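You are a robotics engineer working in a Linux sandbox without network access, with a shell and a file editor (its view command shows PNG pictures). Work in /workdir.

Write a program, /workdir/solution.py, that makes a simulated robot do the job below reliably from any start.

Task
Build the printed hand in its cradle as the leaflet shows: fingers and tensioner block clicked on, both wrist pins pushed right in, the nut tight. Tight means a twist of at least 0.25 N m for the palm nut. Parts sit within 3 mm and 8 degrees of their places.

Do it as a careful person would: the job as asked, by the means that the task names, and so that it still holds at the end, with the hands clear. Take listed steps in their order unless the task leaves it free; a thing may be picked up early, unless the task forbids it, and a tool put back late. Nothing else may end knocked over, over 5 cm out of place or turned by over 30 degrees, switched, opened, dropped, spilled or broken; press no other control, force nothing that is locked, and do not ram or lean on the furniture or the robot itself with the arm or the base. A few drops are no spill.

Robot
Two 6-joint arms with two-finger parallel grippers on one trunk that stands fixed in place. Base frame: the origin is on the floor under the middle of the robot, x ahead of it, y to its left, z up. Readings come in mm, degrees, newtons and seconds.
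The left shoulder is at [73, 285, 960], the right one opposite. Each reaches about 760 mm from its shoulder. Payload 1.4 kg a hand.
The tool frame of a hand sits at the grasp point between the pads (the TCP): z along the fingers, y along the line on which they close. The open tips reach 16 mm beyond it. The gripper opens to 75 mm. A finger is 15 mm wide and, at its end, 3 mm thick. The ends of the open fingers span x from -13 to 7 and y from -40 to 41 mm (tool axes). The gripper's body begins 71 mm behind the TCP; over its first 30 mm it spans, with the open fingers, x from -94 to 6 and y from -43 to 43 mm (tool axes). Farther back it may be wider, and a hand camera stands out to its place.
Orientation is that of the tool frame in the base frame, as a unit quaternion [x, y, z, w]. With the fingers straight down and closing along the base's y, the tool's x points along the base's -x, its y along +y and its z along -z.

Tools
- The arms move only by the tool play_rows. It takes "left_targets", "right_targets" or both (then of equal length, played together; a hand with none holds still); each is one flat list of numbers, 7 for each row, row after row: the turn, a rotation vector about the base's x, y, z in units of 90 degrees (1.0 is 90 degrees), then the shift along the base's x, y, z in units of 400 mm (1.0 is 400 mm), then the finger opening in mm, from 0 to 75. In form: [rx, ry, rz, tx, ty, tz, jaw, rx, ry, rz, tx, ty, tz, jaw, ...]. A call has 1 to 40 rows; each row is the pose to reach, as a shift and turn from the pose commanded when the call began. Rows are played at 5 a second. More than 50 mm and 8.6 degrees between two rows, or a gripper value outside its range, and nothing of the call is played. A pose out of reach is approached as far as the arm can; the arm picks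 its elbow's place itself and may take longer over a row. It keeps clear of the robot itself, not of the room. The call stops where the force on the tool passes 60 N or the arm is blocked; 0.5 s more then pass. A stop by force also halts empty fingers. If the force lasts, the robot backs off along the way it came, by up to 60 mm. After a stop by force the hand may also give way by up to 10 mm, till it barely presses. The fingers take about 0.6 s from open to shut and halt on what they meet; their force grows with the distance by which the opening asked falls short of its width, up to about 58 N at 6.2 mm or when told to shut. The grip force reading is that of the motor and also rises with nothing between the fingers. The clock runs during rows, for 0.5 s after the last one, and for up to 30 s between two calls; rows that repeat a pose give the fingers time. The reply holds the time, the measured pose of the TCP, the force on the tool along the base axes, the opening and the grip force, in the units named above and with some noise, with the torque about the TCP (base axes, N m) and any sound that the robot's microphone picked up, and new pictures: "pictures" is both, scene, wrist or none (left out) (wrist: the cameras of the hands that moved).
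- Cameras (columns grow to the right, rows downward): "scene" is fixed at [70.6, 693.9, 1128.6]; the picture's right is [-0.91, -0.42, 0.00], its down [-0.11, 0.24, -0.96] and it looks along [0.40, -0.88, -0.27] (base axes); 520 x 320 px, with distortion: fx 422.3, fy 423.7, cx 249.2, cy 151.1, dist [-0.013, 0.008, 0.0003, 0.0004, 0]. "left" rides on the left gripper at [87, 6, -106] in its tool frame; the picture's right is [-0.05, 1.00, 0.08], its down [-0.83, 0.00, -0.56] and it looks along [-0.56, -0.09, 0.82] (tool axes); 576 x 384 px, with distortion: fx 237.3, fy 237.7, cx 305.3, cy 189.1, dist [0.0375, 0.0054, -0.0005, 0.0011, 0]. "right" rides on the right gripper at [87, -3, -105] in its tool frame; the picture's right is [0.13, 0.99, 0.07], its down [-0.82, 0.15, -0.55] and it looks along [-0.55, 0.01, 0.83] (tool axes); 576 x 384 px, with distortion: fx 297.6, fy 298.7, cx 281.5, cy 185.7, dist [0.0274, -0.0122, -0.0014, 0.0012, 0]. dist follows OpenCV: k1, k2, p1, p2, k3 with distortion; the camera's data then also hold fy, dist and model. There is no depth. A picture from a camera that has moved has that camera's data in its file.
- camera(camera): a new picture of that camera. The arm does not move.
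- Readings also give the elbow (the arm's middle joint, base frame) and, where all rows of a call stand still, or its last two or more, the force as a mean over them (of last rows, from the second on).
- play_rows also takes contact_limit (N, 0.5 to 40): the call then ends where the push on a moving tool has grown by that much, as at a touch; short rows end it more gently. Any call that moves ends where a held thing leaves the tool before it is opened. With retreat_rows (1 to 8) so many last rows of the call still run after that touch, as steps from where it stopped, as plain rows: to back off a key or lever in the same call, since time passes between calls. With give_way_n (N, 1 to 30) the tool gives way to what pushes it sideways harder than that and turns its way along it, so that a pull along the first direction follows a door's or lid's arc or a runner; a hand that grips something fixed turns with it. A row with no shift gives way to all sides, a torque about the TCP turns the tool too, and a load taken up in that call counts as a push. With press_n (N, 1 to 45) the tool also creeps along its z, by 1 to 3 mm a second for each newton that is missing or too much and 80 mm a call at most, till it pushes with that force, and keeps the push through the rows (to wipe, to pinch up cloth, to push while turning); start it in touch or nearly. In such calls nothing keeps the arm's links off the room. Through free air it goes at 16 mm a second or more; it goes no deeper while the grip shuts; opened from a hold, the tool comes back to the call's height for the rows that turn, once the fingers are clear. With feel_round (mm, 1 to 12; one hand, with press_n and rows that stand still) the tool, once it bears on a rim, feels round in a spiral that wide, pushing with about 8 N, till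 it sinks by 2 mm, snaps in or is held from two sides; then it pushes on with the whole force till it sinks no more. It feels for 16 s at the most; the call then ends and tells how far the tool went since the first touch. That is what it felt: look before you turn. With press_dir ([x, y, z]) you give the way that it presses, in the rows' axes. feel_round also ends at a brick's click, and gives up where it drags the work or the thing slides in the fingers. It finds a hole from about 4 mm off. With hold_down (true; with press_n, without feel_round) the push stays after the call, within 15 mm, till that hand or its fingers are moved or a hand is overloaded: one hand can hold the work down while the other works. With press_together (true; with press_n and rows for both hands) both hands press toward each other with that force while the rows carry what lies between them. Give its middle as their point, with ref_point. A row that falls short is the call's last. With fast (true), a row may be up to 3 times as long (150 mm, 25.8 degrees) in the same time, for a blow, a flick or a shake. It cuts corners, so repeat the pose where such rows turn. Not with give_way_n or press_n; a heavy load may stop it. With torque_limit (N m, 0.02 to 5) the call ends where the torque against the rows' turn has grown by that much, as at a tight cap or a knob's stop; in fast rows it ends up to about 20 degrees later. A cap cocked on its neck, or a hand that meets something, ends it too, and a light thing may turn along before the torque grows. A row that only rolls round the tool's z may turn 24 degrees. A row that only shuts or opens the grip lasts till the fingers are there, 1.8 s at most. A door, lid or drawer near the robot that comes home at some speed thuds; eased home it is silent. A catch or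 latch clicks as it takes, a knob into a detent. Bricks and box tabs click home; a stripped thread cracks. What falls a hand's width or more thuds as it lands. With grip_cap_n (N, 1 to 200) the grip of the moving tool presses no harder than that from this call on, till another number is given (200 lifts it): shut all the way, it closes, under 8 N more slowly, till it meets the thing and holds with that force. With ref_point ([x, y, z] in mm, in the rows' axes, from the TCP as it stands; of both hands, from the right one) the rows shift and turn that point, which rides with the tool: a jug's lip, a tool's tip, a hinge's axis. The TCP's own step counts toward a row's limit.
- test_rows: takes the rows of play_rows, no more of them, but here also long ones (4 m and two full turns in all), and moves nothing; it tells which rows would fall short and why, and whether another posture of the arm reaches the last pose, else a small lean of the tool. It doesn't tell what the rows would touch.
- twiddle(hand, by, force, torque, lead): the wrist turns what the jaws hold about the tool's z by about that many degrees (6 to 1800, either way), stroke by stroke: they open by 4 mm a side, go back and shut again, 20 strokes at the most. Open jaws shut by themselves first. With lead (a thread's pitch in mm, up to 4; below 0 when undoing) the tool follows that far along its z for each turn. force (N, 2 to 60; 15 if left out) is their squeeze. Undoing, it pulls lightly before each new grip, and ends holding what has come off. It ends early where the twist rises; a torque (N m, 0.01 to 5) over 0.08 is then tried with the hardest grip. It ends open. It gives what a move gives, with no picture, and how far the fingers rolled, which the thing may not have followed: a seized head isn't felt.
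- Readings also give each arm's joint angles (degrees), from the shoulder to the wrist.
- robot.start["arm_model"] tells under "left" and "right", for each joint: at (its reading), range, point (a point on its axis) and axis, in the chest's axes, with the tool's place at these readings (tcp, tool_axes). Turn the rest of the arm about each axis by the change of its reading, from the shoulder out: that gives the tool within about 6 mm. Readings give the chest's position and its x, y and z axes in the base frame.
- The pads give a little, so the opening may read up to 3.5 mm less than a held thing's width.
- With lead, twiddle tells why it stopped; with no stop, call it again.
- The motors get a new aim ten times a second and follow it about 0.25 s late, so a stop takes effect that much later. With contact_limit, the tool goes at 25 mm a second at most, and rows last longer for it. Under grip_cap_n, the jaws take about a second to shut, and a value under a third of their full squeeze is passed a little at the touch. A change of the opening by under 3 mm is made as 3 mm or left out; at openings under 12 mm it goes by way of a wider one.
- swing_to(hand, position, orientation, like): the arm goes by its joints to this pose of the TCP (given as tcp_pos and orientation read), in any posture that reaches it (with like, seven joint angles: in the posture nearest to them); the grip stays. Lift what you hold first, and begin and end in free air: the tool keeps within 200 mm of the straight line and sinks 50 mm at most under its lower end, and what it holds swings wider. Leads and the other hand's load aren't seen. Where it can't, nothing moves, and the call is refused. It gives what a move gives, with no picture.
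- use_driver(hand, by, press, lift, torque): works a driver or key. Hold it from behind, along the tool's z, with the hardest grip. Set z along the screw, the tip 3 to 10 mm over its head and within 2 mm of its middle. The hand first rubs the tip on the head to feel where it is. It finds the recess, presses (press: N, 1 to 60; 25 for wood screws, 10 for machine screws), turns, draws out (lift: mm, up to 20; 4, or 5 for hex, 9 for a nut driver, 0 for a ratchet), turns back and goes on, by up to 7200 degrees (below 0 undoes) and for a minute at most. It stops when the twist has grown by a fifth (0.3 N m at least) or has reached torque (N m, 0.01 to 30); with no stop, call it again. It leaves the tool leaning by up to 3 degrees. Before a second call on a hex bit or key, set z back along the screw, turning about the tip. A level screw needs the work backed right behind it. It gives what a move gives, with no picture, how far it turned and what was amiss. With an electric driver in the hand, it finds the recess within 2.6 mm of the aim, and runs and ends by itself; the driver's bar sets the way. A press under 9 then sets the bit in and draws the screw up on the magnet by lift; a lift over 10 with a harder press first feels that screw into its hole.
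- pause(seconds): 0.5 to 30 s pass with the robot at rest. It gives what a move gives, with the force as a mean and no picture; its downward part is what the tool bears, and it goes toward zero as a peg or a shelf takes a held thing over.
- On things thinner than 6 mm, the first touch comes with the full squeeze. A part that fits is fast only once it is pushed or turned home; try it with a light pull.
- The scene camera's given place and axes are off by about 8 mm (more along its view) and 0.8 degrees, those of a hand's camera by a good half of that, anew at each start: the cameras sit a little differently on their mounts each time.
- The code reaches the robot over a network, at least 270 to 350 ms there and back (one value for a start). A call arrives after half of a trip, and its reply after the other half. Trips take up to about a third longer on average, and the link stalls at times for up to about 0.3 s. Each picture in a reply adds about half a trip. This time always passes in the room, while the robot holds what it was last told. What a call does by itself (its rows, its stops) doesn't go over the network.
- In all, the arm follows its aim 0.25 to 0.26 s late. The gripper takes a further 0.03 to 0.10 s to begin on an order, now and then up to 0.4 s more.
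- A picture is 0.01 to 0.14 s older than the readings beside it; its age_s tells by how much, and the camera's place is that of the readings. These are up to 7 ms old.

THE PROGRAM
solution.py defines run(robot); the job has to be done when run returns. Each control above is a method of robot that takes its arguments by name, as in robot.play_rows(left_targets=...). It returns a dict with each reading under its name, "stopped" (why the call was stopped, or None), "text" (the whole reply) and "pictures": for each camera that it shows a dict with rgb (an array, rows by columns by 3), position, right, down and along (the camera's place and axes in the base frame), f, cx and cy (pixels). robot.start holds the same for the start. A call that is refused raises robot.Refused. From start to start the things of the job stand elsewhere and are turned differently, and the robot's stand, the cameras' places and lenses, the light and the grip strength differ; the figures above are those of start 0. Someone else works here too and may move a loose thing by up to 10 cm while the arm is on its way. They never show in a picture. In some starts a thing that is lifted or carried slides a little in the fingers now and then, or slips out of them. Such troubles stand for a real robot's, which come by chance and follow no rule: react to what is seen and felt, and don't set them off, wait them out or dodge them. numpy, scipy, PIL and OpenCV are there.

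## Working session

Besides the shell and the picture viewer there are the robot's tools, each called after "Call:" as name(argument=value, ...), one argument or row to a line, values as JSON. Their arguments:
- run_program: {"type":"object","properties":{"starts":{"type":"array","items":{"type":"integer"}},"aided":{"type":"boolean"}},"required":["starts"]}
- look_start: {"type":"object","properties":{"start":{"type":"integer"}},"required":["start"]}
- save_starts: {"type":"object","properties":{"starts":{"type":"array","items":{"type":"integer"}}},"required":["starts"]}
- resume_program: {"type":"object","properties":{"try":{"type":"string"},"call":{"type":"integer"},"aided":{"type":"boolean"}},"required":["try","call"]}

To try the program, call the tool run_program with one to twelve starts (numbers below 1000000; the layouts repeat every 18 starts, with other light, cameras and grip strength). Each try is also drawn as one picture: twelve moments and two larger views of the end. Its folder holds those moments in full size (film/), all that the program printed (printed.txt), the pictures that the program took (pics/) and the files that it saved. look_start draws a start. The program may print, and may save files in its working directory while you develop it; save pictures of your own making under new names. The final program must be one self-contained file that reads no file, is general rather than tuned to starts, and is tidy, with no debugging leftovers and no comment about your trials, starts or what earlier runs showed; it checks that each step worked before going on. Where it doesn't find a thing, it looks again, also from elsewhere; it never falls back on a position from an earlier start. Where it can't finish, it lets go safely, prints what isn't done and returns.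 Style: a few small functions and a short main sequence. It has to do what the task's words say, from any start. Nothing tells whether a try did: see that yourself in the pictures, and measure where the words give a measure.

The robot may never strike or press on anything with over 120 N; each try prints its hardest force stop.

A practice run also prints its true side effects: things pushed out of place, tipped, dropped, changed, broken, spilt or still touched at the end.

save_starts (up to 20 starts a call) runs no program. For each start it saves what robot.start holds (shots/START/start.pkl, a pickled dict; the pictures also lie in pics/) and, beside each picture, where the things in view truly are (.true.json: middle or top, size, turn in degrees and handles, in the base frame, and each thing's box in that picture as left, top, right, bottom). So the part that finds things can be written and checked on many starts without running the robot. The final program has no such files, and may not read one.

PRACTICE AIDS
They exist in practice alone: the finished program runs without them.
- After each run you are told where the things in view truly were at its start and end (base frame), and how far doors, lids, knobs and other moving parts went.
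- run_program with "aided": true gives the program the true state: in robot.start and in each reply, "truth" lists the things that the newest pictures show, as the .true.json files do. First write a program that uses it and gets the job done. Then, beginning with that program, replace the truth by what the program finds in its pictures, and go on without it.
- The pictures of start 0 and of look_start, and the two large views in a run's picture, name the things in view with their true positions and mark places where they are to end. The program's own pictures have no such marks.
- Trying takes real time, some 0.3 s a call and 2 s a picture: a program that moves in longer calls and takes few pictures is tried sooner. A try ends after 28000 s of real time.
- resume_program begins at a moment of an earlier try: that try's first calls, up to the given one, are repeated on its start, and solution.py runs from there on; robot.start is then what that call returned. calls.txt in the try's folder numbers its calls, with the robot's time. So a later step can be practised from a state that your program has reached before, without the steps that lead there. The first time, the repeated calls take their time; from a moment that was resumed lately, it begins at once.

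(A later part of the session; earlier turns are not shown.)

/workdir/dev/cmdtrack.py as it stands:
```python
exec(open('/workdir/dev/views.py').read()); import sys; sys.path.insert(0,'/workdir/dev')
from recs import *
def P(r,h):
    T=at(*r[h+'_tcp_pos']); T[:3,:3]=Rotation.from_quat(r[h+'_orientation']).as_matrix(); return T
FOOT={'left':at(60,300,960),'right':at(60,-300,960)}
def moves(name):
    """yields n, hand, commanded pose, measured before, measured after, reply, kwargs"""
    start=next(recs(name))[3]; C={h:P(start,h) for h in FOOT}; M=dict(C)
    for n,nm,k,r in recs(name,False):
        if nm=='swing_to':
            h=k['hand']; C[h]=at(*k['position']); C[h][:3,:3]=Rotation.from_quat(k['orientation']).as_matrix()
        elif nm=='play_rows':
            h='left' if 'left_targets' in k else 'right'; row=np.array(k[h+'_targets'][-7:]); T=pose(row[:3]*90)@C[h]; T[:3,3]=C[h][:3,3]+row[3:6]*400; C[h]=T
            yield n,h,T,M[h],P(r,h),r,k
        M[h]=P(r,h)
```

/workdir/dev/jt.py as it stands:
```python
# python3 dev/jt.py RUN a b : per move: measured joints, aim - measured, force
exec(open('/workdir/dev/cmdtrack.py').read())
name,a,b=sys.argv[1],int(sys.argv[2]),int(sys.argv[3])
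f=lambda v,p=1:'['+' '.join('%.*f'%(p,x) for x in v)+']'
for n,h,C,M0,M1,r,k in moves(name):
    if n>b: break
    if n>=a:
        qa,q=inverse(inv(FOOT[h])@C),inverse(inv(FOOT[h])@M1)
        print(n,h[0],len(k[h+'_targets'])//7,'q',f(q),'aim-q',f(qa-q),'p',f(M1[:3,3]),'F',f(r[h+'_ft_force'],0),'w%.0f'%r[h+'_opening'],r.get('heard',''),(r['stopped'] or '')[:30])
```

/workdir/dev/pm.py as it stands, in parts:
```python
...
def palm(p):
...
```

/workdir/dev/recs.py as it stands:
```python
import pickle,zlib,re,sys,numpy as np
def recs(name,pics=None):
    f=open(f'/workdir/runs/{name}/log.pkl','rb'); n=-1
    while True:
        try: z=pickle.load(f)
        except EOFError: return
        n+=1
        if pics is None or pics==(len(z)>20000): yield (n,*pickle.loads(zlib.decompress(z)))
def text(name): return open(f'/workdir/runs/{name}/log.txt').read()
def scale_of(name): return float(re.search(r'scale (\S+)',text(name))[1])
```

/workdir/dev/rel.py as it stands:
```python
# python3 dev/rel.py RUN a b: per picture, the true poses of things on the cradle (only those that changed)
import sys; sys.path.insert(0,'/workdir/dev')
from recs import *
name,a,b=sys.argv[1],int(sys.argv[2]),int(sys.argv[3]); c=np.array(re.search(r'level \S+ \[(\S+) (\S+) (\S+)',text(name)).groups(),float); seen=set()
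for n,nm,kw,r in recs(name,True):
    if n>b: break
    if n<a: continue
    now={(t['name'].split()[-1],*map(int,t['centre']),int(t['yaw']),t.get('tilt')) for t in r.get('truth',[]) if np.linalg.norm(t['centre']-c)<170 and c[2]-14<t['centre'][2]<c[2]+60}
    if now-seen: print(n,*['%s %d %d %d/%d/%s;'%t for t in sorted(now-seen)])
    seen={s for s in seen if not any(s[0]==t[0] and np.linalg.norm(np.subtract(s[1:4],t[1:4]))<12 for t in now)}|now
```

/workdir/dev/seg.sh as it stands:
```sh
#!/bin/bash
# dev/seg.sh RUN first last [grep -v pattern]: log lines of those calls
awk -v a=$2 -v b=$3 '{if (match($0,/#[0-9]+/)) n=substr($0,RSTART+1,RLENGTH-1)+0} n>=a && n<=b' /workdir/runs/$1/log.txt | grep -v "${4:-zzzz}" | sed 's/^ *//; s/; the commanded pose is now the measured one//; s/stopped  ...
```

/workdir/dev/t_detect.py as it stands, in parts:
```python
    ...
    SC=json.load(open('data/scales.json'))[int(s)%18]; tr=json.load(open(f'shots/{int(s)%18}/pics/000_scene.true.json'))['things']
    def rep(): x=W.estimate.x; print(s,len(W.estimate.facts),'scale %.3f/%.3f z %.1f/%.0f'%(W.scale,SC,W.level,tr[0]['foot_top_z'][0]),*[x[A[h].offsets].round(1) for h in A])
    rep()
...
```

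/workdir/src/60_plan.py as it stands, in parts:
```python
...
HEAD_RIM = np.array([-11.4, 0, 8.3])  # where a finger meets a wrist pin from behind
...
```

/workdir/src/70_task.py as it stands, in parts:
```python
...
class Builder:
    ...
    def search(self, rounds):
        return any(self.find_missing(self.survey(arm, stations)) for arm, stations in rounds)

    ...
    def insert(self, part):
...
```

```bash
cd /workdir
W=190; export W; dev/seg.sh 021_start48 42 135 "stops so\|confirm True"; echo; dev/seg.sh 021_start51 41 66 "stops so\|confirm True"; echo; dev/seg.sh 021_start51 462 520 "stops so\|confirm True"
```

```text
#42 t=52 PLAN palm at [633 295 746 -156 0] left cost 3 w 14 lean 30  relay [401 295 746 90 0]
#59 hold w=12.8 e=0.64 c=0.91 lat 1.3 ray -1.4 rot 0.7 [-0.4 0.3 -0.6 1.4 -0.2 0.0] | true [0.2 1.0 -1.7] 115 1
#62 hold w=12.6 e=0.62 c=0.93 lat 0.2 ray -0.8 rot 0.2 [-0.4 0.4 -0.7 1.8 -0.1 -0.2] | true [1.0 0.6 -2.7] 0 0
#66 t=53 PLAN palm at [401 295 746 90 0] left cost 1 w 14 lean 6  relay [360 175 746 45 0]
#81 hold w=12.6 e=0.69 c=0.97 lat 1.0 ray 0.2 rot 0.4 [0.1 -0.0 0.4 -0.3 -0.0 -0.2] | true [1.0 0.3 -2.5] -1 0
#82 play_rows F=[-0.5, 0.0, -0.9] w=0.0 row 3 (left hand): the held thing left the tool
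palm: row 3 (left hand): the held thing left the tool
#86 find palm 1v 0.19 NOT FOUND 
#103 find palm 8v 0.48 [403 239 746 97 0] | true [1.1 1.3 -1.3] 7 0
#103 t=55 PLAN palm at [403 239 746 97 0] left cost 1 w 14 lean 6  relay [360 175 746 45 0]
#115 hold w=12.6 e=0.69 c=0.95 lat 1.2 ray 0.3 rot 0.3 [0.1 0.2 0.2 -1.2 -0.0 0.2] | true [0.9 0.2 -2.8] 7 1
#117 hold w=12.6 e=0.66 c=0.92 lat 0.1 ray 0.3 rot 0.1 [0.2 0.2 0.2 -1.4 -0.0 0.3] | true [1.6 -0.3 -2.1] -45 0
#123 t=56 PLAN palm at [360 175 746 45 0] right cost 17 w 14 lean 24  

#41 t=54 PLAN palm at [272 -22 736 -7 0] right cost 4 w 15 lean 0  
#53 play_rows F=[0.6, 0.7, -2.3] w=0.0 row 5 (right hand): the held thing left the tool
palm: row 5 (right hand): the held thing left the tool
#57 find palm 1v 0.19 [266 -23 735 -1 1] | true [-0.4 2.8 -0.2] -95 0
#57 t=55 PLAN palm at [266 -23 735 -1 1] right cost 4 w 15 lean -5  

#467 hold w=16.0 e=0.56 c=0.58 lat 0.2 ray -1.1 rot 1.5 [-0.5 1.8 0.0 -1.7 -0.1 -1.5] | true [1.6 1.6 -0.8] -90 1
#467 LOWER purple link [-0.1 -0.4 0.1 1.7 0.8 8.7] base [0.2 -0.1 0.2 0.1 0.1 0.3]
purple link: it did not go in
#471 hold w=16.0 e=0.57 c=0.48 lat 0.3 ray 1.0 rot 1.4 [-0.2 3.1 -0.0 -1.8 0.0 -1.3] | true [2.3 -0.7 -0.4] -136 1
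#478 find purple link 1v 0.39 [315 -76 736 -1 0] | true [1.2 -0.1 -0.7] -137 0
#478 t=89 PLAN purple link at [315 -76 736 -1 0] right cost 3 w 16 lean 12  
#492 hold w=16.0 e=0.69 c=0.37 lat 0.0 ray 1.2 rot 0.6 [-0.3 0.1 0.1 -0.3 -0.0 0.5] | true [2.5 -0.5 -0.5] -137 1
#493 play_rows F=[-1.3, -0.3, 0.0] w=0.0 heard: thud | row 10 (right hand): the held thing left the tool
purple link: row 10 (right hand): the held thing left the tool
#497 find purple link 1v 0.35 [416 -69 736 -109 0] | true [-1.5 -2.4 -0.6] 116 0
#497 t=92 PLAN purple link at [416 -69 736 -109 0] right cost 0 w 16 lean 12  relay [377 -67 736 -45 0]
#510 hold w=16.0 e=0.66 c=0.64 lat 0.2 ray -0.6 rot 1.3 [-0.4 0.9 -0.1 0.9 -0.1 0.3] | true [-1.2 -2.0 -1.2] 116 0
#512 hold w=16.0 e=0.67 c=0.79 lat 0.2 ray -1.0 rot 1.1 [-1.0 1.3 -0.7 0.9 -0.0 0.2] | true [-0.1 -1.6 -0.9] 179 1
#519 t=95 PLAN purple link at [377 -67 736 -45 0] right cost 3 w 16 lean 12  
```

```bash
cd /workdir && W=170; export W; dev/seg.sh 021_start51 1034 1150 "stops so\|confirm True"; echo; tail -22 runs/021_start47/log.txt | cut -c1-170 | grep -v "^  File\|^    [a-z~^]"
```

```text
#1034 t=157 PLAN yellow tip at [170 -174 736 -42 1] right cost 19 w 16 lean -12 (12, 0, 0) relay [342 -112 736 135 0]
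#1041 confirm False e=0.03 c=0.00 lat 6.5 ray 0.2 rot 0.3 | true [0.1 -1.4 -0.5] -128 0
#1041 find yellow tip 1v 0.19 NOT FOUND 
#1060 find yellow tip 8v 0.44 [170 -174 736 -42 0] | true [-0.1 -0.9 -0.6] -128 0
#1060 t=164 PLAN yellow tip at [170 -174 736 -42 0] right cost 20 w 16 lean -12 (12, 0, 0) relay [342 -112 736 135 0]
#1066 confirm False e=0.03 c=0.00 lat 4.5 ray 0.4 rot 0.9 | true [0.3 -1.3 -0.6] -128 0
#1077 hold w=16.7 e=0.35 c=0.57 lat 0.6 ray 1.0 rot 2.1 [-0.8 -0.2 0.2 0.1 -0.5 1.4] | true [0.9 -1.4 -1.8] -126 5
#1078 play_rows F=[0.1, 0.2, -0.8] w=0.0 row 5 (right hand): the held thing left the tool
yellow tip: row 5 (right hand): the held thing left the tool
#1082 find yellow tip 1v 0.37 [278 -53 744 -170 90] | true [-0.1 -0.5 0.4] -170 90
#1082 t=171 PLAN yellow tip at [278 -53 744 -170 90] right cost 4 w 50 lean 12  relay [343 -55 744 105 90]
#1095 hold w=49.0 e=0.73 c=0.77 lat 0.2 ray 0.2 rot 3.0 [0.3 -2.6 0.5 0.6 0.2 0.4] | true [-1.1 -0.6 0.6] -170 90
#1098 hold w=49.0 e=0.63 c=0.67 lat 0.2 ray 0.3 rot 2.2 [0.6 -4.5 0.7 0.7 0.3 0.4] | true [-0.6 0.1 0.8] 55 86
#1103 t=178 PLAN yellow tip at [343 -55 744 105 90] right cost 4 w 18 lean 12  relay [343 -55 744 105 90]
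#1114 hold w=17.0 e=0.68 c=0.75 lat 0.5 ray -0.6 rot 1.0 [0.0 -0.6 -0.6 -0.3 0.2 -0.8] | true [-0.4 -0.1 -0.4] 124 91
#1116 hold w=17.0 e=0.70 c=0.72 lat 0.1 ray -0.8 rot 0.3 [0.0 -0.5 -0.8 -0.2 0.2 -0.8] | true [-0.8 -0.3 0.0] 100 90
#1121 t=186 PLAN yellow tip at [343 -55 744 105 90] right cost 4 w 18 lean 12  relay [343 -55 744 105 90]
#1135 hold w=17.0 e=0.67 c=0.74 lat 0.8 ray -0.5 rot 1.5 [0.1 -0.4 -1.1 0.9 -0.0 0.9] | true [-2.0 0.4 -1.1] 122 91
#1137 hold w=17.0 e=0.68 c=0.74 lat 0.4 ray -0.5 rot 1.1 [0.2 -0.5 -1.9 1.0 0.2 0.9] | true [-0.9 -0.2 -1.0] 105 90
#1142 t=195 PLAN yellow tip at [343 -55 744 105 90] right cost 4 w 18 lean 12  relay [343 -55 744 105 90]

      #473 press 22 [-3 1 24] [-0.44 -0.61 -0.09] [-1.3 1.2 1.4 7.3 6.8 0.2] 
      #474 press 22 [-1 0 22] [-0.49 -0.59 -0.06] [-1.7 1.3 1.7 7.8 7.9 -0.1] 
      #475 press 22 [-1 0 20] [-0.50 -0.55 0.06] [-1.7 1.1 1.8 7.3 8.6 0.2] 
      #476 press 32 [1 1 29] [-0.31 -0.55 0.01] [-1.9 1.7 1.8 12.6 10.1 4.3] 
      #477 press 32 [1 -1 30] [-0.47 -0.67 0.06] [-2.1 1.7 2.0 12.2 11.1 4.2] 
      #478 press 32 [4 -2 30] [-0.65 -0.78 0.08] [-2.3 1.6 2.4 12.9 11.1 4.0] 
      #479 press 42 [-2 1 39] [-0.36 -0.81 -0.08] [-2.2 2.3 2.0 14.3 11.5 5.0] 
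    #480 play_rows F=[-1.7, 1.3, 3.9] w=67.9 stopped in row 4 (left hand): the arm was blocked (hand on something outside); the commanded pose is now the measured one
      #481 press 42 [6 -4 1] [-0.01 0.05 0.03] [-0.4 -0.8 0.4 0.4 1.5 -1.9] 
yellow link: it did not click
#486 t=76 PLAN yellow link at [571 129 756 -10 0] left cost 13 w 15 lean 24  
  #488 confirm True e=0.69 c=0.64 lat 0.3 ray -0.9 rot 1.1 | true [-0.8 -0.1 -1.0] -96 0
  #496 confirm True e=0.69 c=0.54 lat 0.1 ray -0.9 rot 0.3 | true [-1.1 -0.1 -1.0] -96 0
    #501 play_rows F=[1.1, -0.3, -0.7] w=0.0 stopped in row 5 (left hand): the held thing left the tool; the commanded pose is now the measured one
yellow link: stopped in row 5 (left hand): the held thing left the tool; the commanded pose is now the measured one
NOT DONE yellow link
  #505 find yellow link 1v 0.19 NOT FOUND 
  #524 find yellow link 8v 0.19 NOT FOUND 
  #543 find yellow link 9v 0.19 NOT FOUND 
  #562 find yellow link 8v 0.19 NOT FOUND 
  #581 find yellow link 9v 0.19 NOT FOUND 
Stopped: it was not found. Not done: yellow link, orange link, red link, purple link, green tip, yellow tip, orange tip, red tip, purple tip, tendon bar, cover, nut, cuff
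```

```bash
cd /workdir && python3 dev/rel.py 021_start47 496 524; python3 dev/pics.py 021_start47 505 509 511 513 -c 2 -s 1; cat src/10_geometry.py | sed -n 1,194p
```

```text
496 link 462 300 744/54/0; link 578 99 764/-97/0; link 592 125 764/-96/0; palm 527 157 773/-96/0; pin 460 -7 744/-176/90; pin 587 41 744/164/90; tip 380 40 744/25/0;
505 link 577 98 764/-97/0; link 591 124 764/-96/0; palm 526 156 773/-96/0;
4 (768, 1152, 3)
"""Builds the printed hand in its cradle.

Every part is known as a set of convex solids. The hand cameras find the parts by fitting the
edges of these models, which also calibrates the arms, and guide each part into its place.
Lengths are in mm, angles in degrees, poses are 4 x 4 matrices.
"""
import collections
import contextlib
import functools
import itertools

import cv2
import numpy as np
from numpy.linalg import inv, norm
from scipy import sparse
from scipy.sparse.linalg import spsolve
from scipy.spatial import ConvexHull
from scipy.spatial.transform import Rotation


# ---------------------------------------------------------------- poses

X, Y, Z = np.eye(3)


def pose(turn=(0, 0, 0), shift=(0, 0, 0)):
    T = np.eye(4)
    T[:3, :3] = cv2.Rodrigues(np.radians(np.array(turn, float)))[0]
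    T[:3, 3] = shift
    return T


def at(x=0.0, y=0.0, z=0.0, yaw=0.0):
    return pose((0, 0, yaw), (x, y, z))


def moved(T, points):
    return np.asarray(points) @ T[:3, :3].T + T[:3, 3]


def twist(T):
    """The six numbers (turn, shift) of a pose."""
    return np.r_[np.degrees(cv2.Rodrigues(T[:3, :3])[0].ravel()), T[:3, 3]]


def untwist(x):
    return pose(x[:3], x[3:6])


def near(A, B, shift, turn):
    difference = twist(inv(A) @ B)
    return norm(difference[3:]) < shift and norm(difference[:3]) < turn


def yaw_of(T):
    return np.degrees(np.arctan2(T[1, 0], T[0, 0]))


def unit(v):
    return v / np.maximum(norm(v, axis=-1, keepdims=True), 1e-9)


def ramp(value, zero, one):
    return np.clip((value - zero) / (one - zero), 0, 1)


def shifted(T, *steps):
    """The pose T moved to each point of a grid."""
    shifts = np.array(list(itertools.product(*steps)))
    poses = np.tile(T, (len(shifts), 1, 1))
    poses[:, :len(steps), 3] += shifts
    return poses


def around(reach, step):
    return np.arange(-round(reach / step), round(reach / step) + 1) * step


# ---------------------------------------------------------------- solids

def prism(outline, low, high, axis=2):
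    """Corners of an outline that is drawn out along one axis."""
    outline = np.array(outline, float)
    return np.vstack([np.insert(outline, axis, level, axis=1) for level in (low, high)])


def box(x0, x1, y0, y1, z0, z1):
    return prism([(x0, y0), (x1, y0), (x1, y1), (x0, y1)], z0, z1)


def circle(a, b, radius, corners=16):
    angle = np.arange(corners) * 2 * np.pi / corners
    return np.c_[a + radius * np.cos(angle), b + radius * np.sin(angle)]


def mirrored(outline, axis):
    outline = np.array(outline, float)
    return np.vstack([outline, outline * np.where(np.arange(outline.shape[1]) == axis, -1, 1)])


class Shape:
    """A union of convex solids, each with its corners and paint, and points along its edges."""

    def __init__(self, solids, spacing=1.2):
        self.solids = [corners for corners, _ in solids]
        self.paints = np.array([paint for _, paint in solids])
        self.corners = np.vstack(self.solids)
        hulls = [ConvexHull(corners) for corners in self.solids]
        planes = [np.unique(hull.equations.round(5), axis=0) for hull in hulls]
        self.planes = np.vstack(planes)
        self.first_plane = np.cumsum([0] + [len(p) for p in planes[:-1]])
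        rows, first = [], 0
        for number, hull in enumerate(hulls):
            for face, corner in np.argwhere(hull.neighbors > np.arange(len(hull.neighbors))[:, None]):
                normals = hull.equations[[face, hull.neighbors[face, corner]], :3]
                a, b = np.delete(hull.simplices[face], corner) + first
                length = norm(self.corners[a] - self.corners[b])
                if normals[0] @ normals[1] < 0.995 and length > 0.4:
                    count = max(1, round(length / spacing))
                    rows += [(a, b, number, (i + 0.5) / count, length / count / spacing, *normals.ravel())
                             for i in range(count)]
            first += len(hull.points)
        rows = np.array(rows)
        self._keep(rows)
        self._keep(rows[self._exposed()])
        self.middle = (self.corners.min(0) + self.corners.max(0)) / 2
        self.radius = norm(self.corners - self.middle, axis=1).max()
        self.skin, self.skin_paints = self._scatter(hulls)

    def _scatter(self, hulls, count=400):
        """Points all over the surface, and their paints."""
        triangles = np.vstack([hull.points[hull.simplices] for hull in hulls])
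        paints = np.repeat(self.paints, [len(hull.simplices) for hull in hulls])
        areas = norm(np.cross(triangles[:, 1] - triangles[:, 0], triangles[:, 2] - triangles[:, 0]), axis=1)
        random = np.random.default_rng(0)
        chosen = random.choice(len(areas), count, p=areas / areas.sum())
        points = np.einsum('ni,nij->nj', random.dirichlet([2, 2, 2], count), triangles[chosen])
        outside = (self.depths(points) < 0.2).sum(1) == 1
        return points[outside], paints[chosen][outside]

    def _keep(self, rows):
        self.rows = rows
        a, b = self.corners[rows[:, :2].T.astype(int)]
        self.points, self.tangents = a + (b - a) * rows[:, 3:4], unit(b - a)
        self.owner, self.share = rows[:, 2].astype(int), np.minimum(rows[:, 4], 1)
        self.normals = rows[:, 5:].reshape(-1, 2, 3)

    def _exposed(self):
        """Edges that are neither buried in another solid nor flush with one of the same paint."""
        alike = self.paints[self.owner][:, None] == self.paints
        alike[np.arange(len(alike)), self.owner] = False
        keep = self.depths(self.points).min(1) > -0.05
        for face, other in (self.normals.transpose(1, 0, 2), self.normals.transpose(1, 0, 2)[::-1]):
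            onward = self.points + 0.3 * unit(other - face * (face * other).sum(1, keepdims=True))
            below, above = self.depths(onward - 0.15 * face), self.depths(onward + 0.15 * face)
            keep &= ~(((below < 0) & alike).any(1) & (above.min(1) > 0))
        return keep

    def _along_normals(self, vectors):
        return (np.float32(vectors)[:, None] @ self.planes[:, :3].T.astype(np.float32, 'C'))[:, 0]

    def depths(self, points):
        """About how far each point lies outside each solid."""
        return np.maximum.reduceat(self._along_normals(points) + np.float32(self.planes[:, 3]), self.first_plane, axis=1)

    def _crossings(self, eye, points, margin):
        """How far along the lines from eye to the points each plane is passed inwards, and the shape is met."""
        rate = self._along_normals(points - eye) + np.float32(1e-9)
        crossing = (margin - self.planes[:, :3] @ eye - self.planes[:, 3]).astype(np.float32) / rate
        inwards = np.where(rate < 0, crossing, 0)
        enter = np.maximum.reduceat(inwards, self.first_plane, axis=1)
        leave = np.minimum.reduceat(np.where(rate > 0, crossing, 1), self.first_plane, axis=1)
        return inwards, np.where(enter < leave, enter, 1).min(1)

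    def hides(self, eye, points, margin=-0.08):
        """Which points lie behind the shape, seen from eye."""
        return self._crossings(eye, points, margin)[1] < 1

    def looks(self, eye, points):
        """What shows on the lines from eye to the points: a column for each paint, and the facing of the part's own."""
        inwards, first = self._crossings(eye, points, 0)
        plane = (inwards == first[:, None]).argmax(1)
        paint = np.where(first < 1, self.paints[np.searchsorted(self.first_plane, plane, 'right') - 1], '')
        return paint[:, None] == np.unique(self.paints), self.planes[plane, :3] * (paint == 'own')[:, None]

    def edges(self, eye, most=5000):
        """Numbers of the edge points that show from eye."""
        facing = np.einsum('nij,nj->ni', self.normals, eye - self.points) > 0
        sharp = (self.normals[:, 0] * self.normals[:, 1]).sum(1) < 0.8
        index = np.flatnonzero((facing[:, 0] != facing[:, 1]) | (sharp & facing[:, 0]))
        index = index[::len(index) // most + 1]
        return index[~self.hides(eye, self.points[index])]
```

View /workdir/v/a.png

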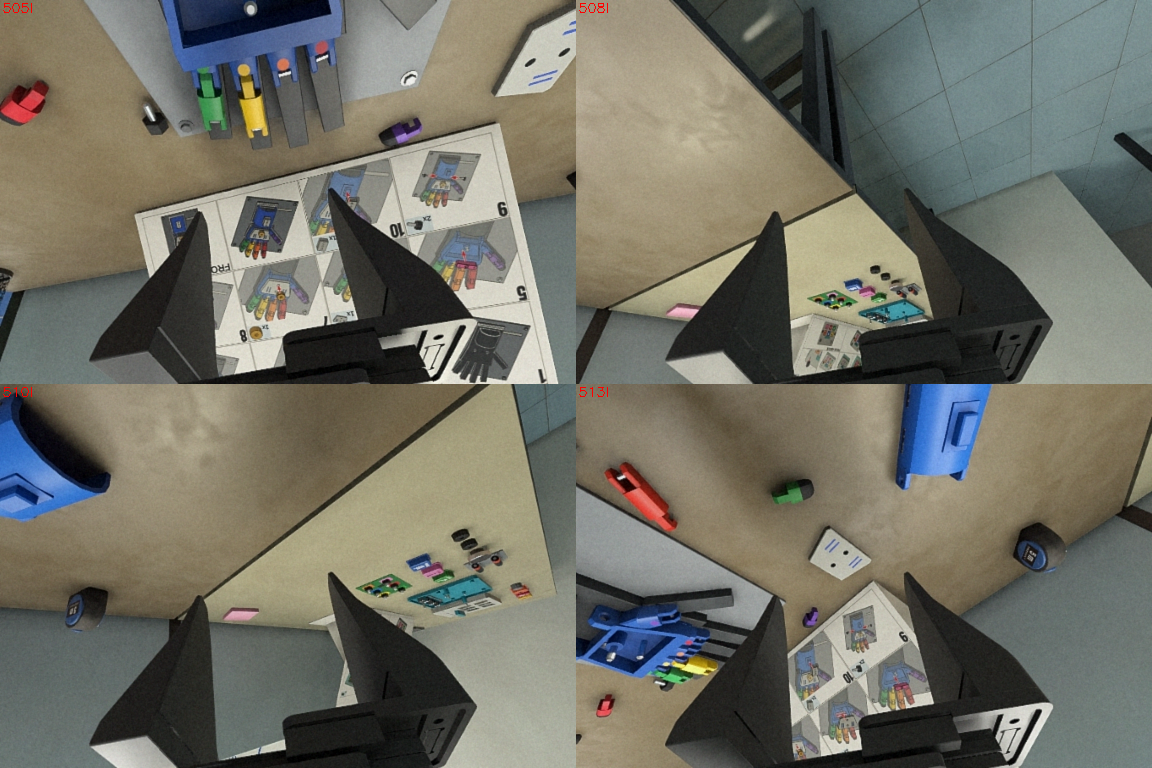

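```bash
cd /workdir && python3 - <<'E'
import sys; sys.path.insert(0,'/workdir/dev')
from recs import *
def tr(name,a,b,c,r=25):
    last=None
    for n,nm,kw,rep in recs(name,True):
        if n>b: break
        if n<a: continue
        o=[(t['name'][-4:],*map(int,t['centre']),t.get('tilt'),*map(int,t['foot_top_z'])) for t in rep.get('truth',[]) if np.linalg.norm(np.subtract(t['centre'],c))<r]
        if o and o!=last: print(n,*o)
        last=o
tr('021_start47',110,505,(585,112,764),18)
E
python3 dev/jt.py 021_start47 497 501; python3 dev/jt.py 021_start47 168 196 | cut -c1-150
```

```text
114 ('link', 578, 99, 764, 0, 755, 772)
171 ('link', 591, 125, 764, 0, 756, 773) ('link', 577, 99, 764, 0, 756, 773)
181 ('link', 591, 125, 764, 0, 755, 772) ('link', 577, 99, 764, 0, 755, 772)
203 ('link', 592, 126, 764, 0, 755, 772) ('link', 578, 99, 764, 0, 755, 772)
222 ('link', 591, 125, 764, 0, 755, 772) ('link', 578, 99, 764, 0, 755, 772)
255 ('link', 591, 125, 764, 0, 756, 773) ('link', 577, 99, 764, 0, 756, 773)
265 ('link', 591, 124, 764, 0, 755, 772) ('link', 577, 98, 764, 0, 755, 772)
288 ('link', 591, 125, 764, 0, 755, 772) ('link', 578, 98, 764, 0, 755, 772)
312 ('link', 592, 125, 764, 0, 755, 772) ('link', 578, 98, 764, 0, 755, 772)
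340 ('link', 591, 124, 765, 1, 756, 773) ('link', 577, 98, 764, 1, 755, 773)
350 ('link', 591, 124, 764, 0, 755, 772) ('link', 577, 98, 764, 0, 755, 772)
372 ('link', 591, 125, 764, 0, 755, 772) ('link', 578, 99, 764, 0, 755, 772)
397 ('link', 592, 125, 764, 0, 755, 772) ('link', 578, 99, 764, 0, 755, 772)
424 ('link', 591, 125, 764, 0, 755, 772) ('link', 577, 98, 764, 0, 755, 772)
434 ('link', 591, 125, 764, 0, 755, 772) ('link', 577, 99, 764, 0, 755, 772)
488 ('link', 592, 125, 764, 0, 755, 772) ('link', 578, 99, 764, 0, 755, 772)
505 ('link', 591, 124, 764, 0, 755, 772) ('link', 577, 98, 764, 0, 755, 772)
497 l 2 q [-18.1 66.2 35.3 56.7 -2.5 -7.7] aim-q [-0.1 0.7 1.1 -0.5 0.0 -0.2] p [590.3 128.2 776.8] F [1 0 2] w27  
498 l 1 q [-18.2 66.5 36.4 56.1 -2.6 -7.8] aim-q [-0.1 0.5 0.5 -0.1 -0.1 -0.3] p [586.1 129.1 768.5] F [-5 2 2] w27  
499 l 1 q [-18.2 66.6 35.5 57.1 -2.6 -8.1] aim-q [-0.0 -0.7 0.4 -0.4 -0.0 0.0] p [586.5 128.8 771.5] F [-6 2 -1] w27  
500 l 3 q [-18.2 66.7 35.1 57.3 -2.7 -8.1] aim-q [-0.0 -0.7 0.8 -0.6 -0.0 0.0] p [587.4 128.7 772.7] F [-4 2 -0] w15  
501 l 5 q [-18.2 63.2 29.8 65.1 -2.5 -8.0] aim-q [0.0 -1.5 -0.9 1.1 -0.2 -0.2] p [589.4 127.5 826.6] F [1 -0 -1] w0  stopped in row 5 (left hand): 
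168 l 1 q [-18.4 59.2 49.6 44.7 -4.1 -7.3] aim-q [0.1 0.5 -0.1 -0.4 -0.1 0.0] p [587.7 130.9 780.0] F [-1 -1 1] w15  
169 l 1 q [-18.5 59.1 49.6 44.1 -4.2 -7.3] aim-q [0.1 0.9 -0.5 -0.4 -0.1 0.0] p [589.9 130.0 780.7] F [-2 1 0] w15  
170 l 4 q [-18.6 60.1 49.9 43.7 -4.2 -7.3] aim-q [0.2 1.5 0.0 2.2 0.1 -0.0] p [586.5 129.7 770.8] F [-4 1 1] w15  
172 l 4 q [-18.6 60.2 50.4 43.1 -4.1 -7.3] aim-q [-0.0 4.6 2.6 6.0 0.5 -0.0] p [585.3 129.4 767.5] F [1 -1 11] w15  
173 l 4 q [-18.7 60.5 49.8 44.4 -4.1 -7.3] aim-q [0.1 7.1 4.6 10.2 0.9 -0.0] p [581.9 129.6 765.9] F [2 0 19] w15  
174 l 4 q [-18.5 60.7 51.2 43.8 -4.2 -7.4] aim-q [-0.1 10.3 6.0 15.1 1.4 0.0] p [577.3 133.5 758.2] F [3 -0 24] w15  
175 l 4 q [-18.6 59.6 51.6 41.5 -4.1 -7.4] aim-q [-0.1 15.3 7.5 22.4 1.8 0.0] p [587.6 129.5 769.1] F [-1 0 3] w15  stopped in row 4 (left hand): 
177 l 4 q [-18.5 59.7 50.3 43.1 -4.1 -7.3] aim-q [-0.1 0.4 -0.9 0.8 -0.2 0.1] p [588.4 129.8 773.1] F [-5 1 -0] w15  
178 l 3 q [-18.5 59.7 50.3 43.1 -4.1 -7.3] aim-q [-0.1 0.4 -1.0 0.8 -0.2 0.1] p [588.3 129.8 773.2] F [-2 0 0] w21  
179 l 5 q [-18.4 54.7 46.7 50.5 -4.1 -7.1] aim-q [0.1 -0.6 -1.2 0.9 0.1 0.0] p [590.6 130.0 830.3] F [-2 1 -2] w21  
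180 l 3 q [-18.4 54.8 45.9 51.3 -4.1 -7.1] aim-q [0.1 -0.8 -0.4 0.2 0.1 0.0] p [591.5 129.6 832.9] F [0 -0 -0] w74  
182 l 3 q [-18.4 54.6 46.1 51.1 -4.1 -7.1] aim-q [0.1 -0.6 -0.6 0.4 0.1 0.0] p [591.4 129.6 833.2] F [4 -2 0] w68  
183 l 18 q [-20.8 58.1 41.6 66.4 -28.1 -53.6] aim-q [0.1 0.8 -0.5 -0.2 0.1 0.3] p [566.9 157.9 820.4] F [-7 2 -0] w68  
185 l 3 q [-20.9 60.9 42.8 62.2 -28.0 -53.6] aim-q [0.0 0.7 0.4 -0.4 -0.3 -0.1] p [570.0 154.9 792.0] F [-5 3 2] w68  
186 l 1 q [-20.8 60.8 42.8 62.7 -28.0 -53.5] aim-q [0.1 -0.9 0.5 -0.3 -0.4 -0.1] p [568.6 157.2 792.1] F [-1 0 -1] w68  
187 l 1 q [-20.9 60.6 43.0 62.3 -28.3 -53.7] aim-q [0.1 -1.2 0.4 -0.5 -0.2 0.0] p [570.1 156.6 794.1] F [0 0 -1] w68  
188 l 4 q [-20.9 60.7 44.5 62.2 -27.4 -53.4] aim-q [0.2 5.4 2.1 1.8 2.3 0.1] p [561.7 156.5 785.4] F [-1 -0 13] w68  
189 l 4 q [-20.9 61.3 43.3 63.3 -27.8 -53.4] aim-q [0.2 5.0 2.5 1.8 1.8 0.7] p [562.2 157.4 785.6] F [-2 -0 14] w68  
190 l 4 q [-21.0 61.0 43.9 62.8 -28.0 -53.1] aim-q [0.3 5.4 2.9 3.3 1.4 1.1] p [561.9 157.8 785.7] F [1 -1 15] w68  
191 l 4 q [-21.0 61.1 44.3 62.9 -27.7 -53.3] aim-q [0.3 8.7 3.7 4.1 5.0 -0.1] p [559.1 158.0 783.1] F [-2 1 23] w68  
192 l 4 q [-21.0 61.4 43.7 63.8 -27.7 -53.1] aim-q [0.3 8.6 4.4 5.1 3.9 1.0] p [557.8 158.5 782.8] F [-4 1 24] w67  
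193 l 4 q [-21.0 61.3 43.8 63.8 -27.7 -53.0] aim-q [0.3 8.2 4.5 7.0 2.8 2.1] p [557.1 159.0 782.7] F [-1 -0 22] w68  
194 l 4 q [-20.9 61.5 44.8 63.1 -27.3 -53.2] aim-q [0.2 11.3 5.3 6.9 7.1 -0.0] p [554.3 159.2 776.5] F [-0 1 29] w67  
195 l 4 q [-20.9 61.6 44.6 63.4 -27.5 -53.2] aim-q [0.2 11.0 5.7 9.3 5.7 1.7] p [553.9 159.9 776.8] F [-2 0 29] w67  
196 l 4 q [-21.0 61.6 44.5 63.6 -27.7 -52.9] aim-q [0.3 11.2 6.1 11.9 4.3 3.2] p [553.7 160.4 777.0] F [3 -2 28] w68  
```

```bash
cd /workdir && cat > dev/caps.py <<'E'
# per final LOWER of a finger part: offset, whether it snapped before the next plan, truth foot height over the palm's foot after release
import sys,glob; sys.path.insert(0,'/workdir/dev')
from recs import *
for p in sys.argv[1:]:
  for f in sorted(glob.glob(f'/workdir/runs/{p}*/log.txt')):
    name=f.split('/')[-2]; ev=[]; cur=None
    for l in open(f):
        if m:=re.search(r'#(\d+) LOWER (\w+ (?:link|tip)) (\[.*?\])',l): cur=dict(n=m[1],name=m[2],off=m[3],snap='',F=0,res=None)
        elif cur and (m:=re.search(r'#(\d+) RESULT',l)): cur['res']=int(m[1]); ev.append(cur)
        elif cur and (m:=re.search(r'F=\[.*, (\S+)\].*heard: (\w+)',l)): cur['snap']+=f' {m[2]}@{m[1]}'
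        elif cur and 'BRIDGE' in l: cur['snap']+=' B'
        elif 'PLAN' in l: cur=None
    want={e['res']:e for e in ev if 'B' in e['snap'] or not e['snap'] and 0}
    for n,nm,kw,r in recs(name,True):
        if n in want:
            e=want[n]; cam=list(r['pictures'].values())[0]; T=r['truth']; palm=[t for t in T if 'palm' in t['name']]
            if not palm: continue
            pz=palm[0]['foot_top_z'][0]
            print(name[-2:],e['n'],e['name'],e['off'],e['snap'],[(t['name'][-4:].strip()[0],int(t['foot_top_z'][0]-pz)) for t in sorted(T,key=lambda t:(t['name'][-3:],t['centre'][1])) if t['name'][-3:] in('ink','tip') and t['foot_top_z'][0]>pz-3])
E
python3 dev/caps.py 021
```

```text
38 746 orange tip [-0.2 0.3 -0.3 -0.1 -0.1 0.9]  B B [('l', 0), ('l', 0), ('l', 0), ('l', 0), ('l', 0), ('t', 0), ('t', 0), ('t', 2)]
38 847 orange tip [0.0 -0.2 -0.1 -0.0 -0.1 0.5]  B B [('l', 0), ('l', 0), ('l', 0), ('l', 0), ('l', 0), ('t', 0), ('t', 0), ('t', 2)]
38 940 orange tip [-0.0 -0.2 0.1 0.1 0.1 0.4]  B B [('l', 0), ('l', 0), ('l', 0), ('l', 0), ('l', 0), ('t', 0), ('t', 0), ('t', 2)]
38 1029 orange tip [0.3 -0.3 -0.3 0.5 -0.1 2.0]  B snap@4.8 [('l', 0), ('l', 0), ('l', 0), ('l', 0), ('l', 0), ('t', 0), ('t', 0), ('t', 2)]
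39 146 green link [0.5 -0.1 0.1 0.8 -0.3 0.2]  B snap@30.8 [('l', 2)]
39 824 orange tip [-0.5 0.1 -0.4 -0.2 0.1 0.7]  B B [('l', 0), ('l', 0), ('l', 0), ('l', 0), ('l', 0), ('t', 0), ('t', 1)]
39 924 orange tip [-0.1 -0.3 0.3 1.0 -0.1 -0.4]  B B [('l', 0), ('l', 0), ('l', 0), ('l', 0), ('l', 0), ('t', 0), ('t', 1)]
39 1018 orange tip [-0.1 -0.3 0.5 0.9 -0.0 -0.3]  B B snap@5.3 [('l', 0), ('l', 0), ('l', 0), ('l', 0), ('l', 0), ('t', 0), ('t', 1)]
45 138 green link [0.1 -1.2 -0.0 0.2 -0.9 1.7]  B snap@19.1 [('l', 1)]
47 171 yellow link [-0.5 -0.1 0.5 -0.5 -0.9 0.6]  B B [('l', 0), ('l', 0)]
47 255 yellow link [-0.1 -0.1 0.2 0.5 -0.5 0.4]  B B [('l', 0), ('l', 0)]
47 340 yellow link [-0.9 -0.3 0.4 0.1 -0.9 0.7]  B B [('l', 0), ('l', 0)]
47 424 yellow link [0.1 -0.4 0.2 0.5 -0.4 0.3]  B B [('l', 0), ('l', 0)]
48 217 green link [-0.3 -0.6 0.2 -0.4 -0.8 1.5]  B snap@23.9 [('l', 1)]
51 142 green link [-0.1 -0.7 -0.0 1.1 -0.8 0.8]  B snap@40.0 [('l', 1)]
51 228 yellow link [-0.1 -0.5 -0.5 1.0 -0.1 1.1]  pop@31.2 B snap@38.4 [('l', 1), ('l', 1)]
51 598 green tip [0.2 -0.9 -0.1 2.4 0.2 -3.4]  B B [('l', 0), ('l', 0), ('l', 0), ('l', 0), ('l', 0), ('t', 0)]
51 697 green tip [-0.1 -0.2 -0.2 -0.5 0.5 -0.8]  B B [('l', 0), ('l', 0), ('l', 0), ('l', 0), ('l', 0), ('t', 0)]
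51 784 green tip [0.0 -0.4 -0.3 0.7 -0.5 -1.3]  B B [('l', 0), ('l', 0), ('l', 0), ('l', 0), ('l', 0), ('t', 0)]
51 881 green tip [0.0 -0.2 -0.0 0.2 -0.4 -0.7]  B B [('l', 0), ('l', 0), ('l', 0), ('l', 0), ('l', 0), ('t', 0)]
51 975 green tip [0.0 -0.1 -0.2 0.3 0.6 -1.0]  B B [('l', 0), ('l', 0), ('l', 0), ('l', 0), ('l', 0), ('t', 0)]
```

```bash
cd /workdir && W=150 dev/seg.sh 021_start47 140 260 "stops so\|press [0-9]"; python3 dev/rel.py 021_start47 160 256 | cut -c1-200; python3 - <<'E'
import sys; sys.path.insert(0,'/workdir/dev')
from recs import *
for n,nm,kw,r in recs('021_start47'):
    if n==171: print(r['text'][:600], r.keys())
    if n>171: break
E
```

```text
#141 confirm True e=0.72 c=0.88 lat 0.8 ray -3.0 rot 1.1 | true [-1.3 0.7 -0.7] -177 0
#144 confirm True e=0.72 c=0.74 lat 0.1 ray -2.3 rot 0.8 | true [-1.3 0.6 -0.7] -177 0
#151 hold w=15.0 e=0.70 c=0.54 lat 0.8 ray -3.5 rot 1.2 [0.8 0.7 0.1 1.4 0.1 -0.0] | true [-1.0 0.9 -1.0] -176 0
#154 hold w=15.0 e=0.61 c=0.56 lat 0.1 ray -2.5 rot 1.0 [0.1 0.3 -0.4 1.5 0.0 -0.2] | true [-2.0 0.5 -0.7] -95 1
#158 hold w=15.0 e=0.68 c=0.59 lat 0.2 ray -2.0 rot 0.6 [0.1 -0.0 -0.6 1.6 0.1 -0.4] | true [-2.3 0.2 -1.0] -96 1
#171 hold w=15.0 e=0.64 c=0.38 lat 0.4 ray -0.1 rot 1.7 [0.2 -0.2 -0.5 1.6 0.1 -0.5] | true [-1.6 -0.6 -1.4] -96 0
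#171 LOWER yellow link [-0.5 -0.1 0.5 -0.5 -0.9 0.6] base [0.2 -0.3 0.1 1.1 0.9 0.6]
#175 play_rows F=[-1.0, 0.3, 2.9] w=15.0 row 4 (left hand): the arm was blocked
#181 RESULT yellow link e=0.73 c=0.63 lat 2.0 ray -4.1 rot 1.5 [-0.1 0.1 0.6 0.3 -0.3 0.0] | true [-1.3 -0.2 -0.9] -96 0
#181 BRIDGE left [-52.2 47.6 2.5] [-21 60 46 60 -28 -54]
#197 play_rows F=[-2.3, 1.7, 3.8] w=67.5 row 4 (left hand): the arm was blocked (hand on something outside)
#200 BRIDGE left [-52.1 47.6 2.5] [-21 61 44 61 -28 -54]
#214 play_rows F=[-1.8, 1.6, 3.5] w=67.5 row 4 (left hand): the arm was blocked (hand on something outside)
yellow link: it did not click
#220 t=64 PLAN yellow link at [572 129 756 -9 0] left cost 14 w 15 lean 24  
#222 confirm True e=0.68 c=0.62 lat 0.3 ray -1.8 rot 1.2 | true [-2.1 -0.3 -0.9] -96 0
#226 confirm True e=0.68 c=0.53 lat 0.1 ray -0.1 rot 0.1 | true [-2.2 -0.3 -0.9] -96 0
#232 hold w=15.0 e=0.42 c=0.39 lat 1.0 ray -1.8 rot 0.4 [0.1 -0.1 0.0 1.3 -0.1 0.7] | true [-1.1 -0.7 -1.0] -96 0
#234 hold w=15.0 e=0.44 c=0.41 lat 0.1 ray -0.2 rot 0.3 [-0.0 0.0 -0.0 1.3 -0.1 0.7] | true [-1.1 -0.5 -1.6] -96 1
#241 hold w=15.0 e=0.41 c=0.41 lat 0.2 ray -0.6 rot 0.8 [-0.3 0.3 0.1 1.4 -0.2 0.7] | true [-1.5 0.2 -1.1] -96 1
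#255 hold w=15.0 e=0.62 c=0.42 lat 0.1 ray -0.4 rot 1.4 [-0.1 0.3 -0.1 1.3 -0.1 0.7] | true [-1.6 0.1 -1.0] -96 0
#255 LOWER yellow link [-0.1 -0.1 0.2 0.5 -0.5 0.4] base [-0.2 0.1 -0.0 0.4 0.2 0.7]
#259 play_rows F=[-4.1, 1.2, 0.4] w=15.0 row 4 (left hand): the arm was blocked
171 link 462 300 744/54/0; link 577 99 764/-97/0; link 591 125 764/-96/0; palm 526 157 774/-96/0; pin 460 -7 744/-176/90; pin 587 41 744/164/90; tip 380 40 744/25/0;
181 palm 526 157 773/-96/0;
203 link 578 99 764/-97/0; link 592 126 764/-96/0;
222 link 591 125 764/-96/0; palm 527 157 773/-96/0;
232 link 578 99 808/-97/0; link 592 125 808/-96/0;
241 link 575 98 786/-97/1; link 589 124 786/-96/1; palm 524 156 795/-96/1;
255 link 577 99 764/-97/0; palm 526 157 774/-96/0;
taken dict_keys(['stopped', 'text', 'taken', 'truth', 'pictures'])
```

```bash
cd /workdir && python3 dev/pics.py 021_start47 181 184 203 222 -c 2 -s 4 --crop 200 60 380 200; ls runs/021_start47; grep -v "^ *#" runs/021_start47/printed.txt | head -5
```

```text
4 (1120, 1440, 3)
calls.txt
film
film.png
log.pkl
log.txt
pics
printed.txt
solution.py
```

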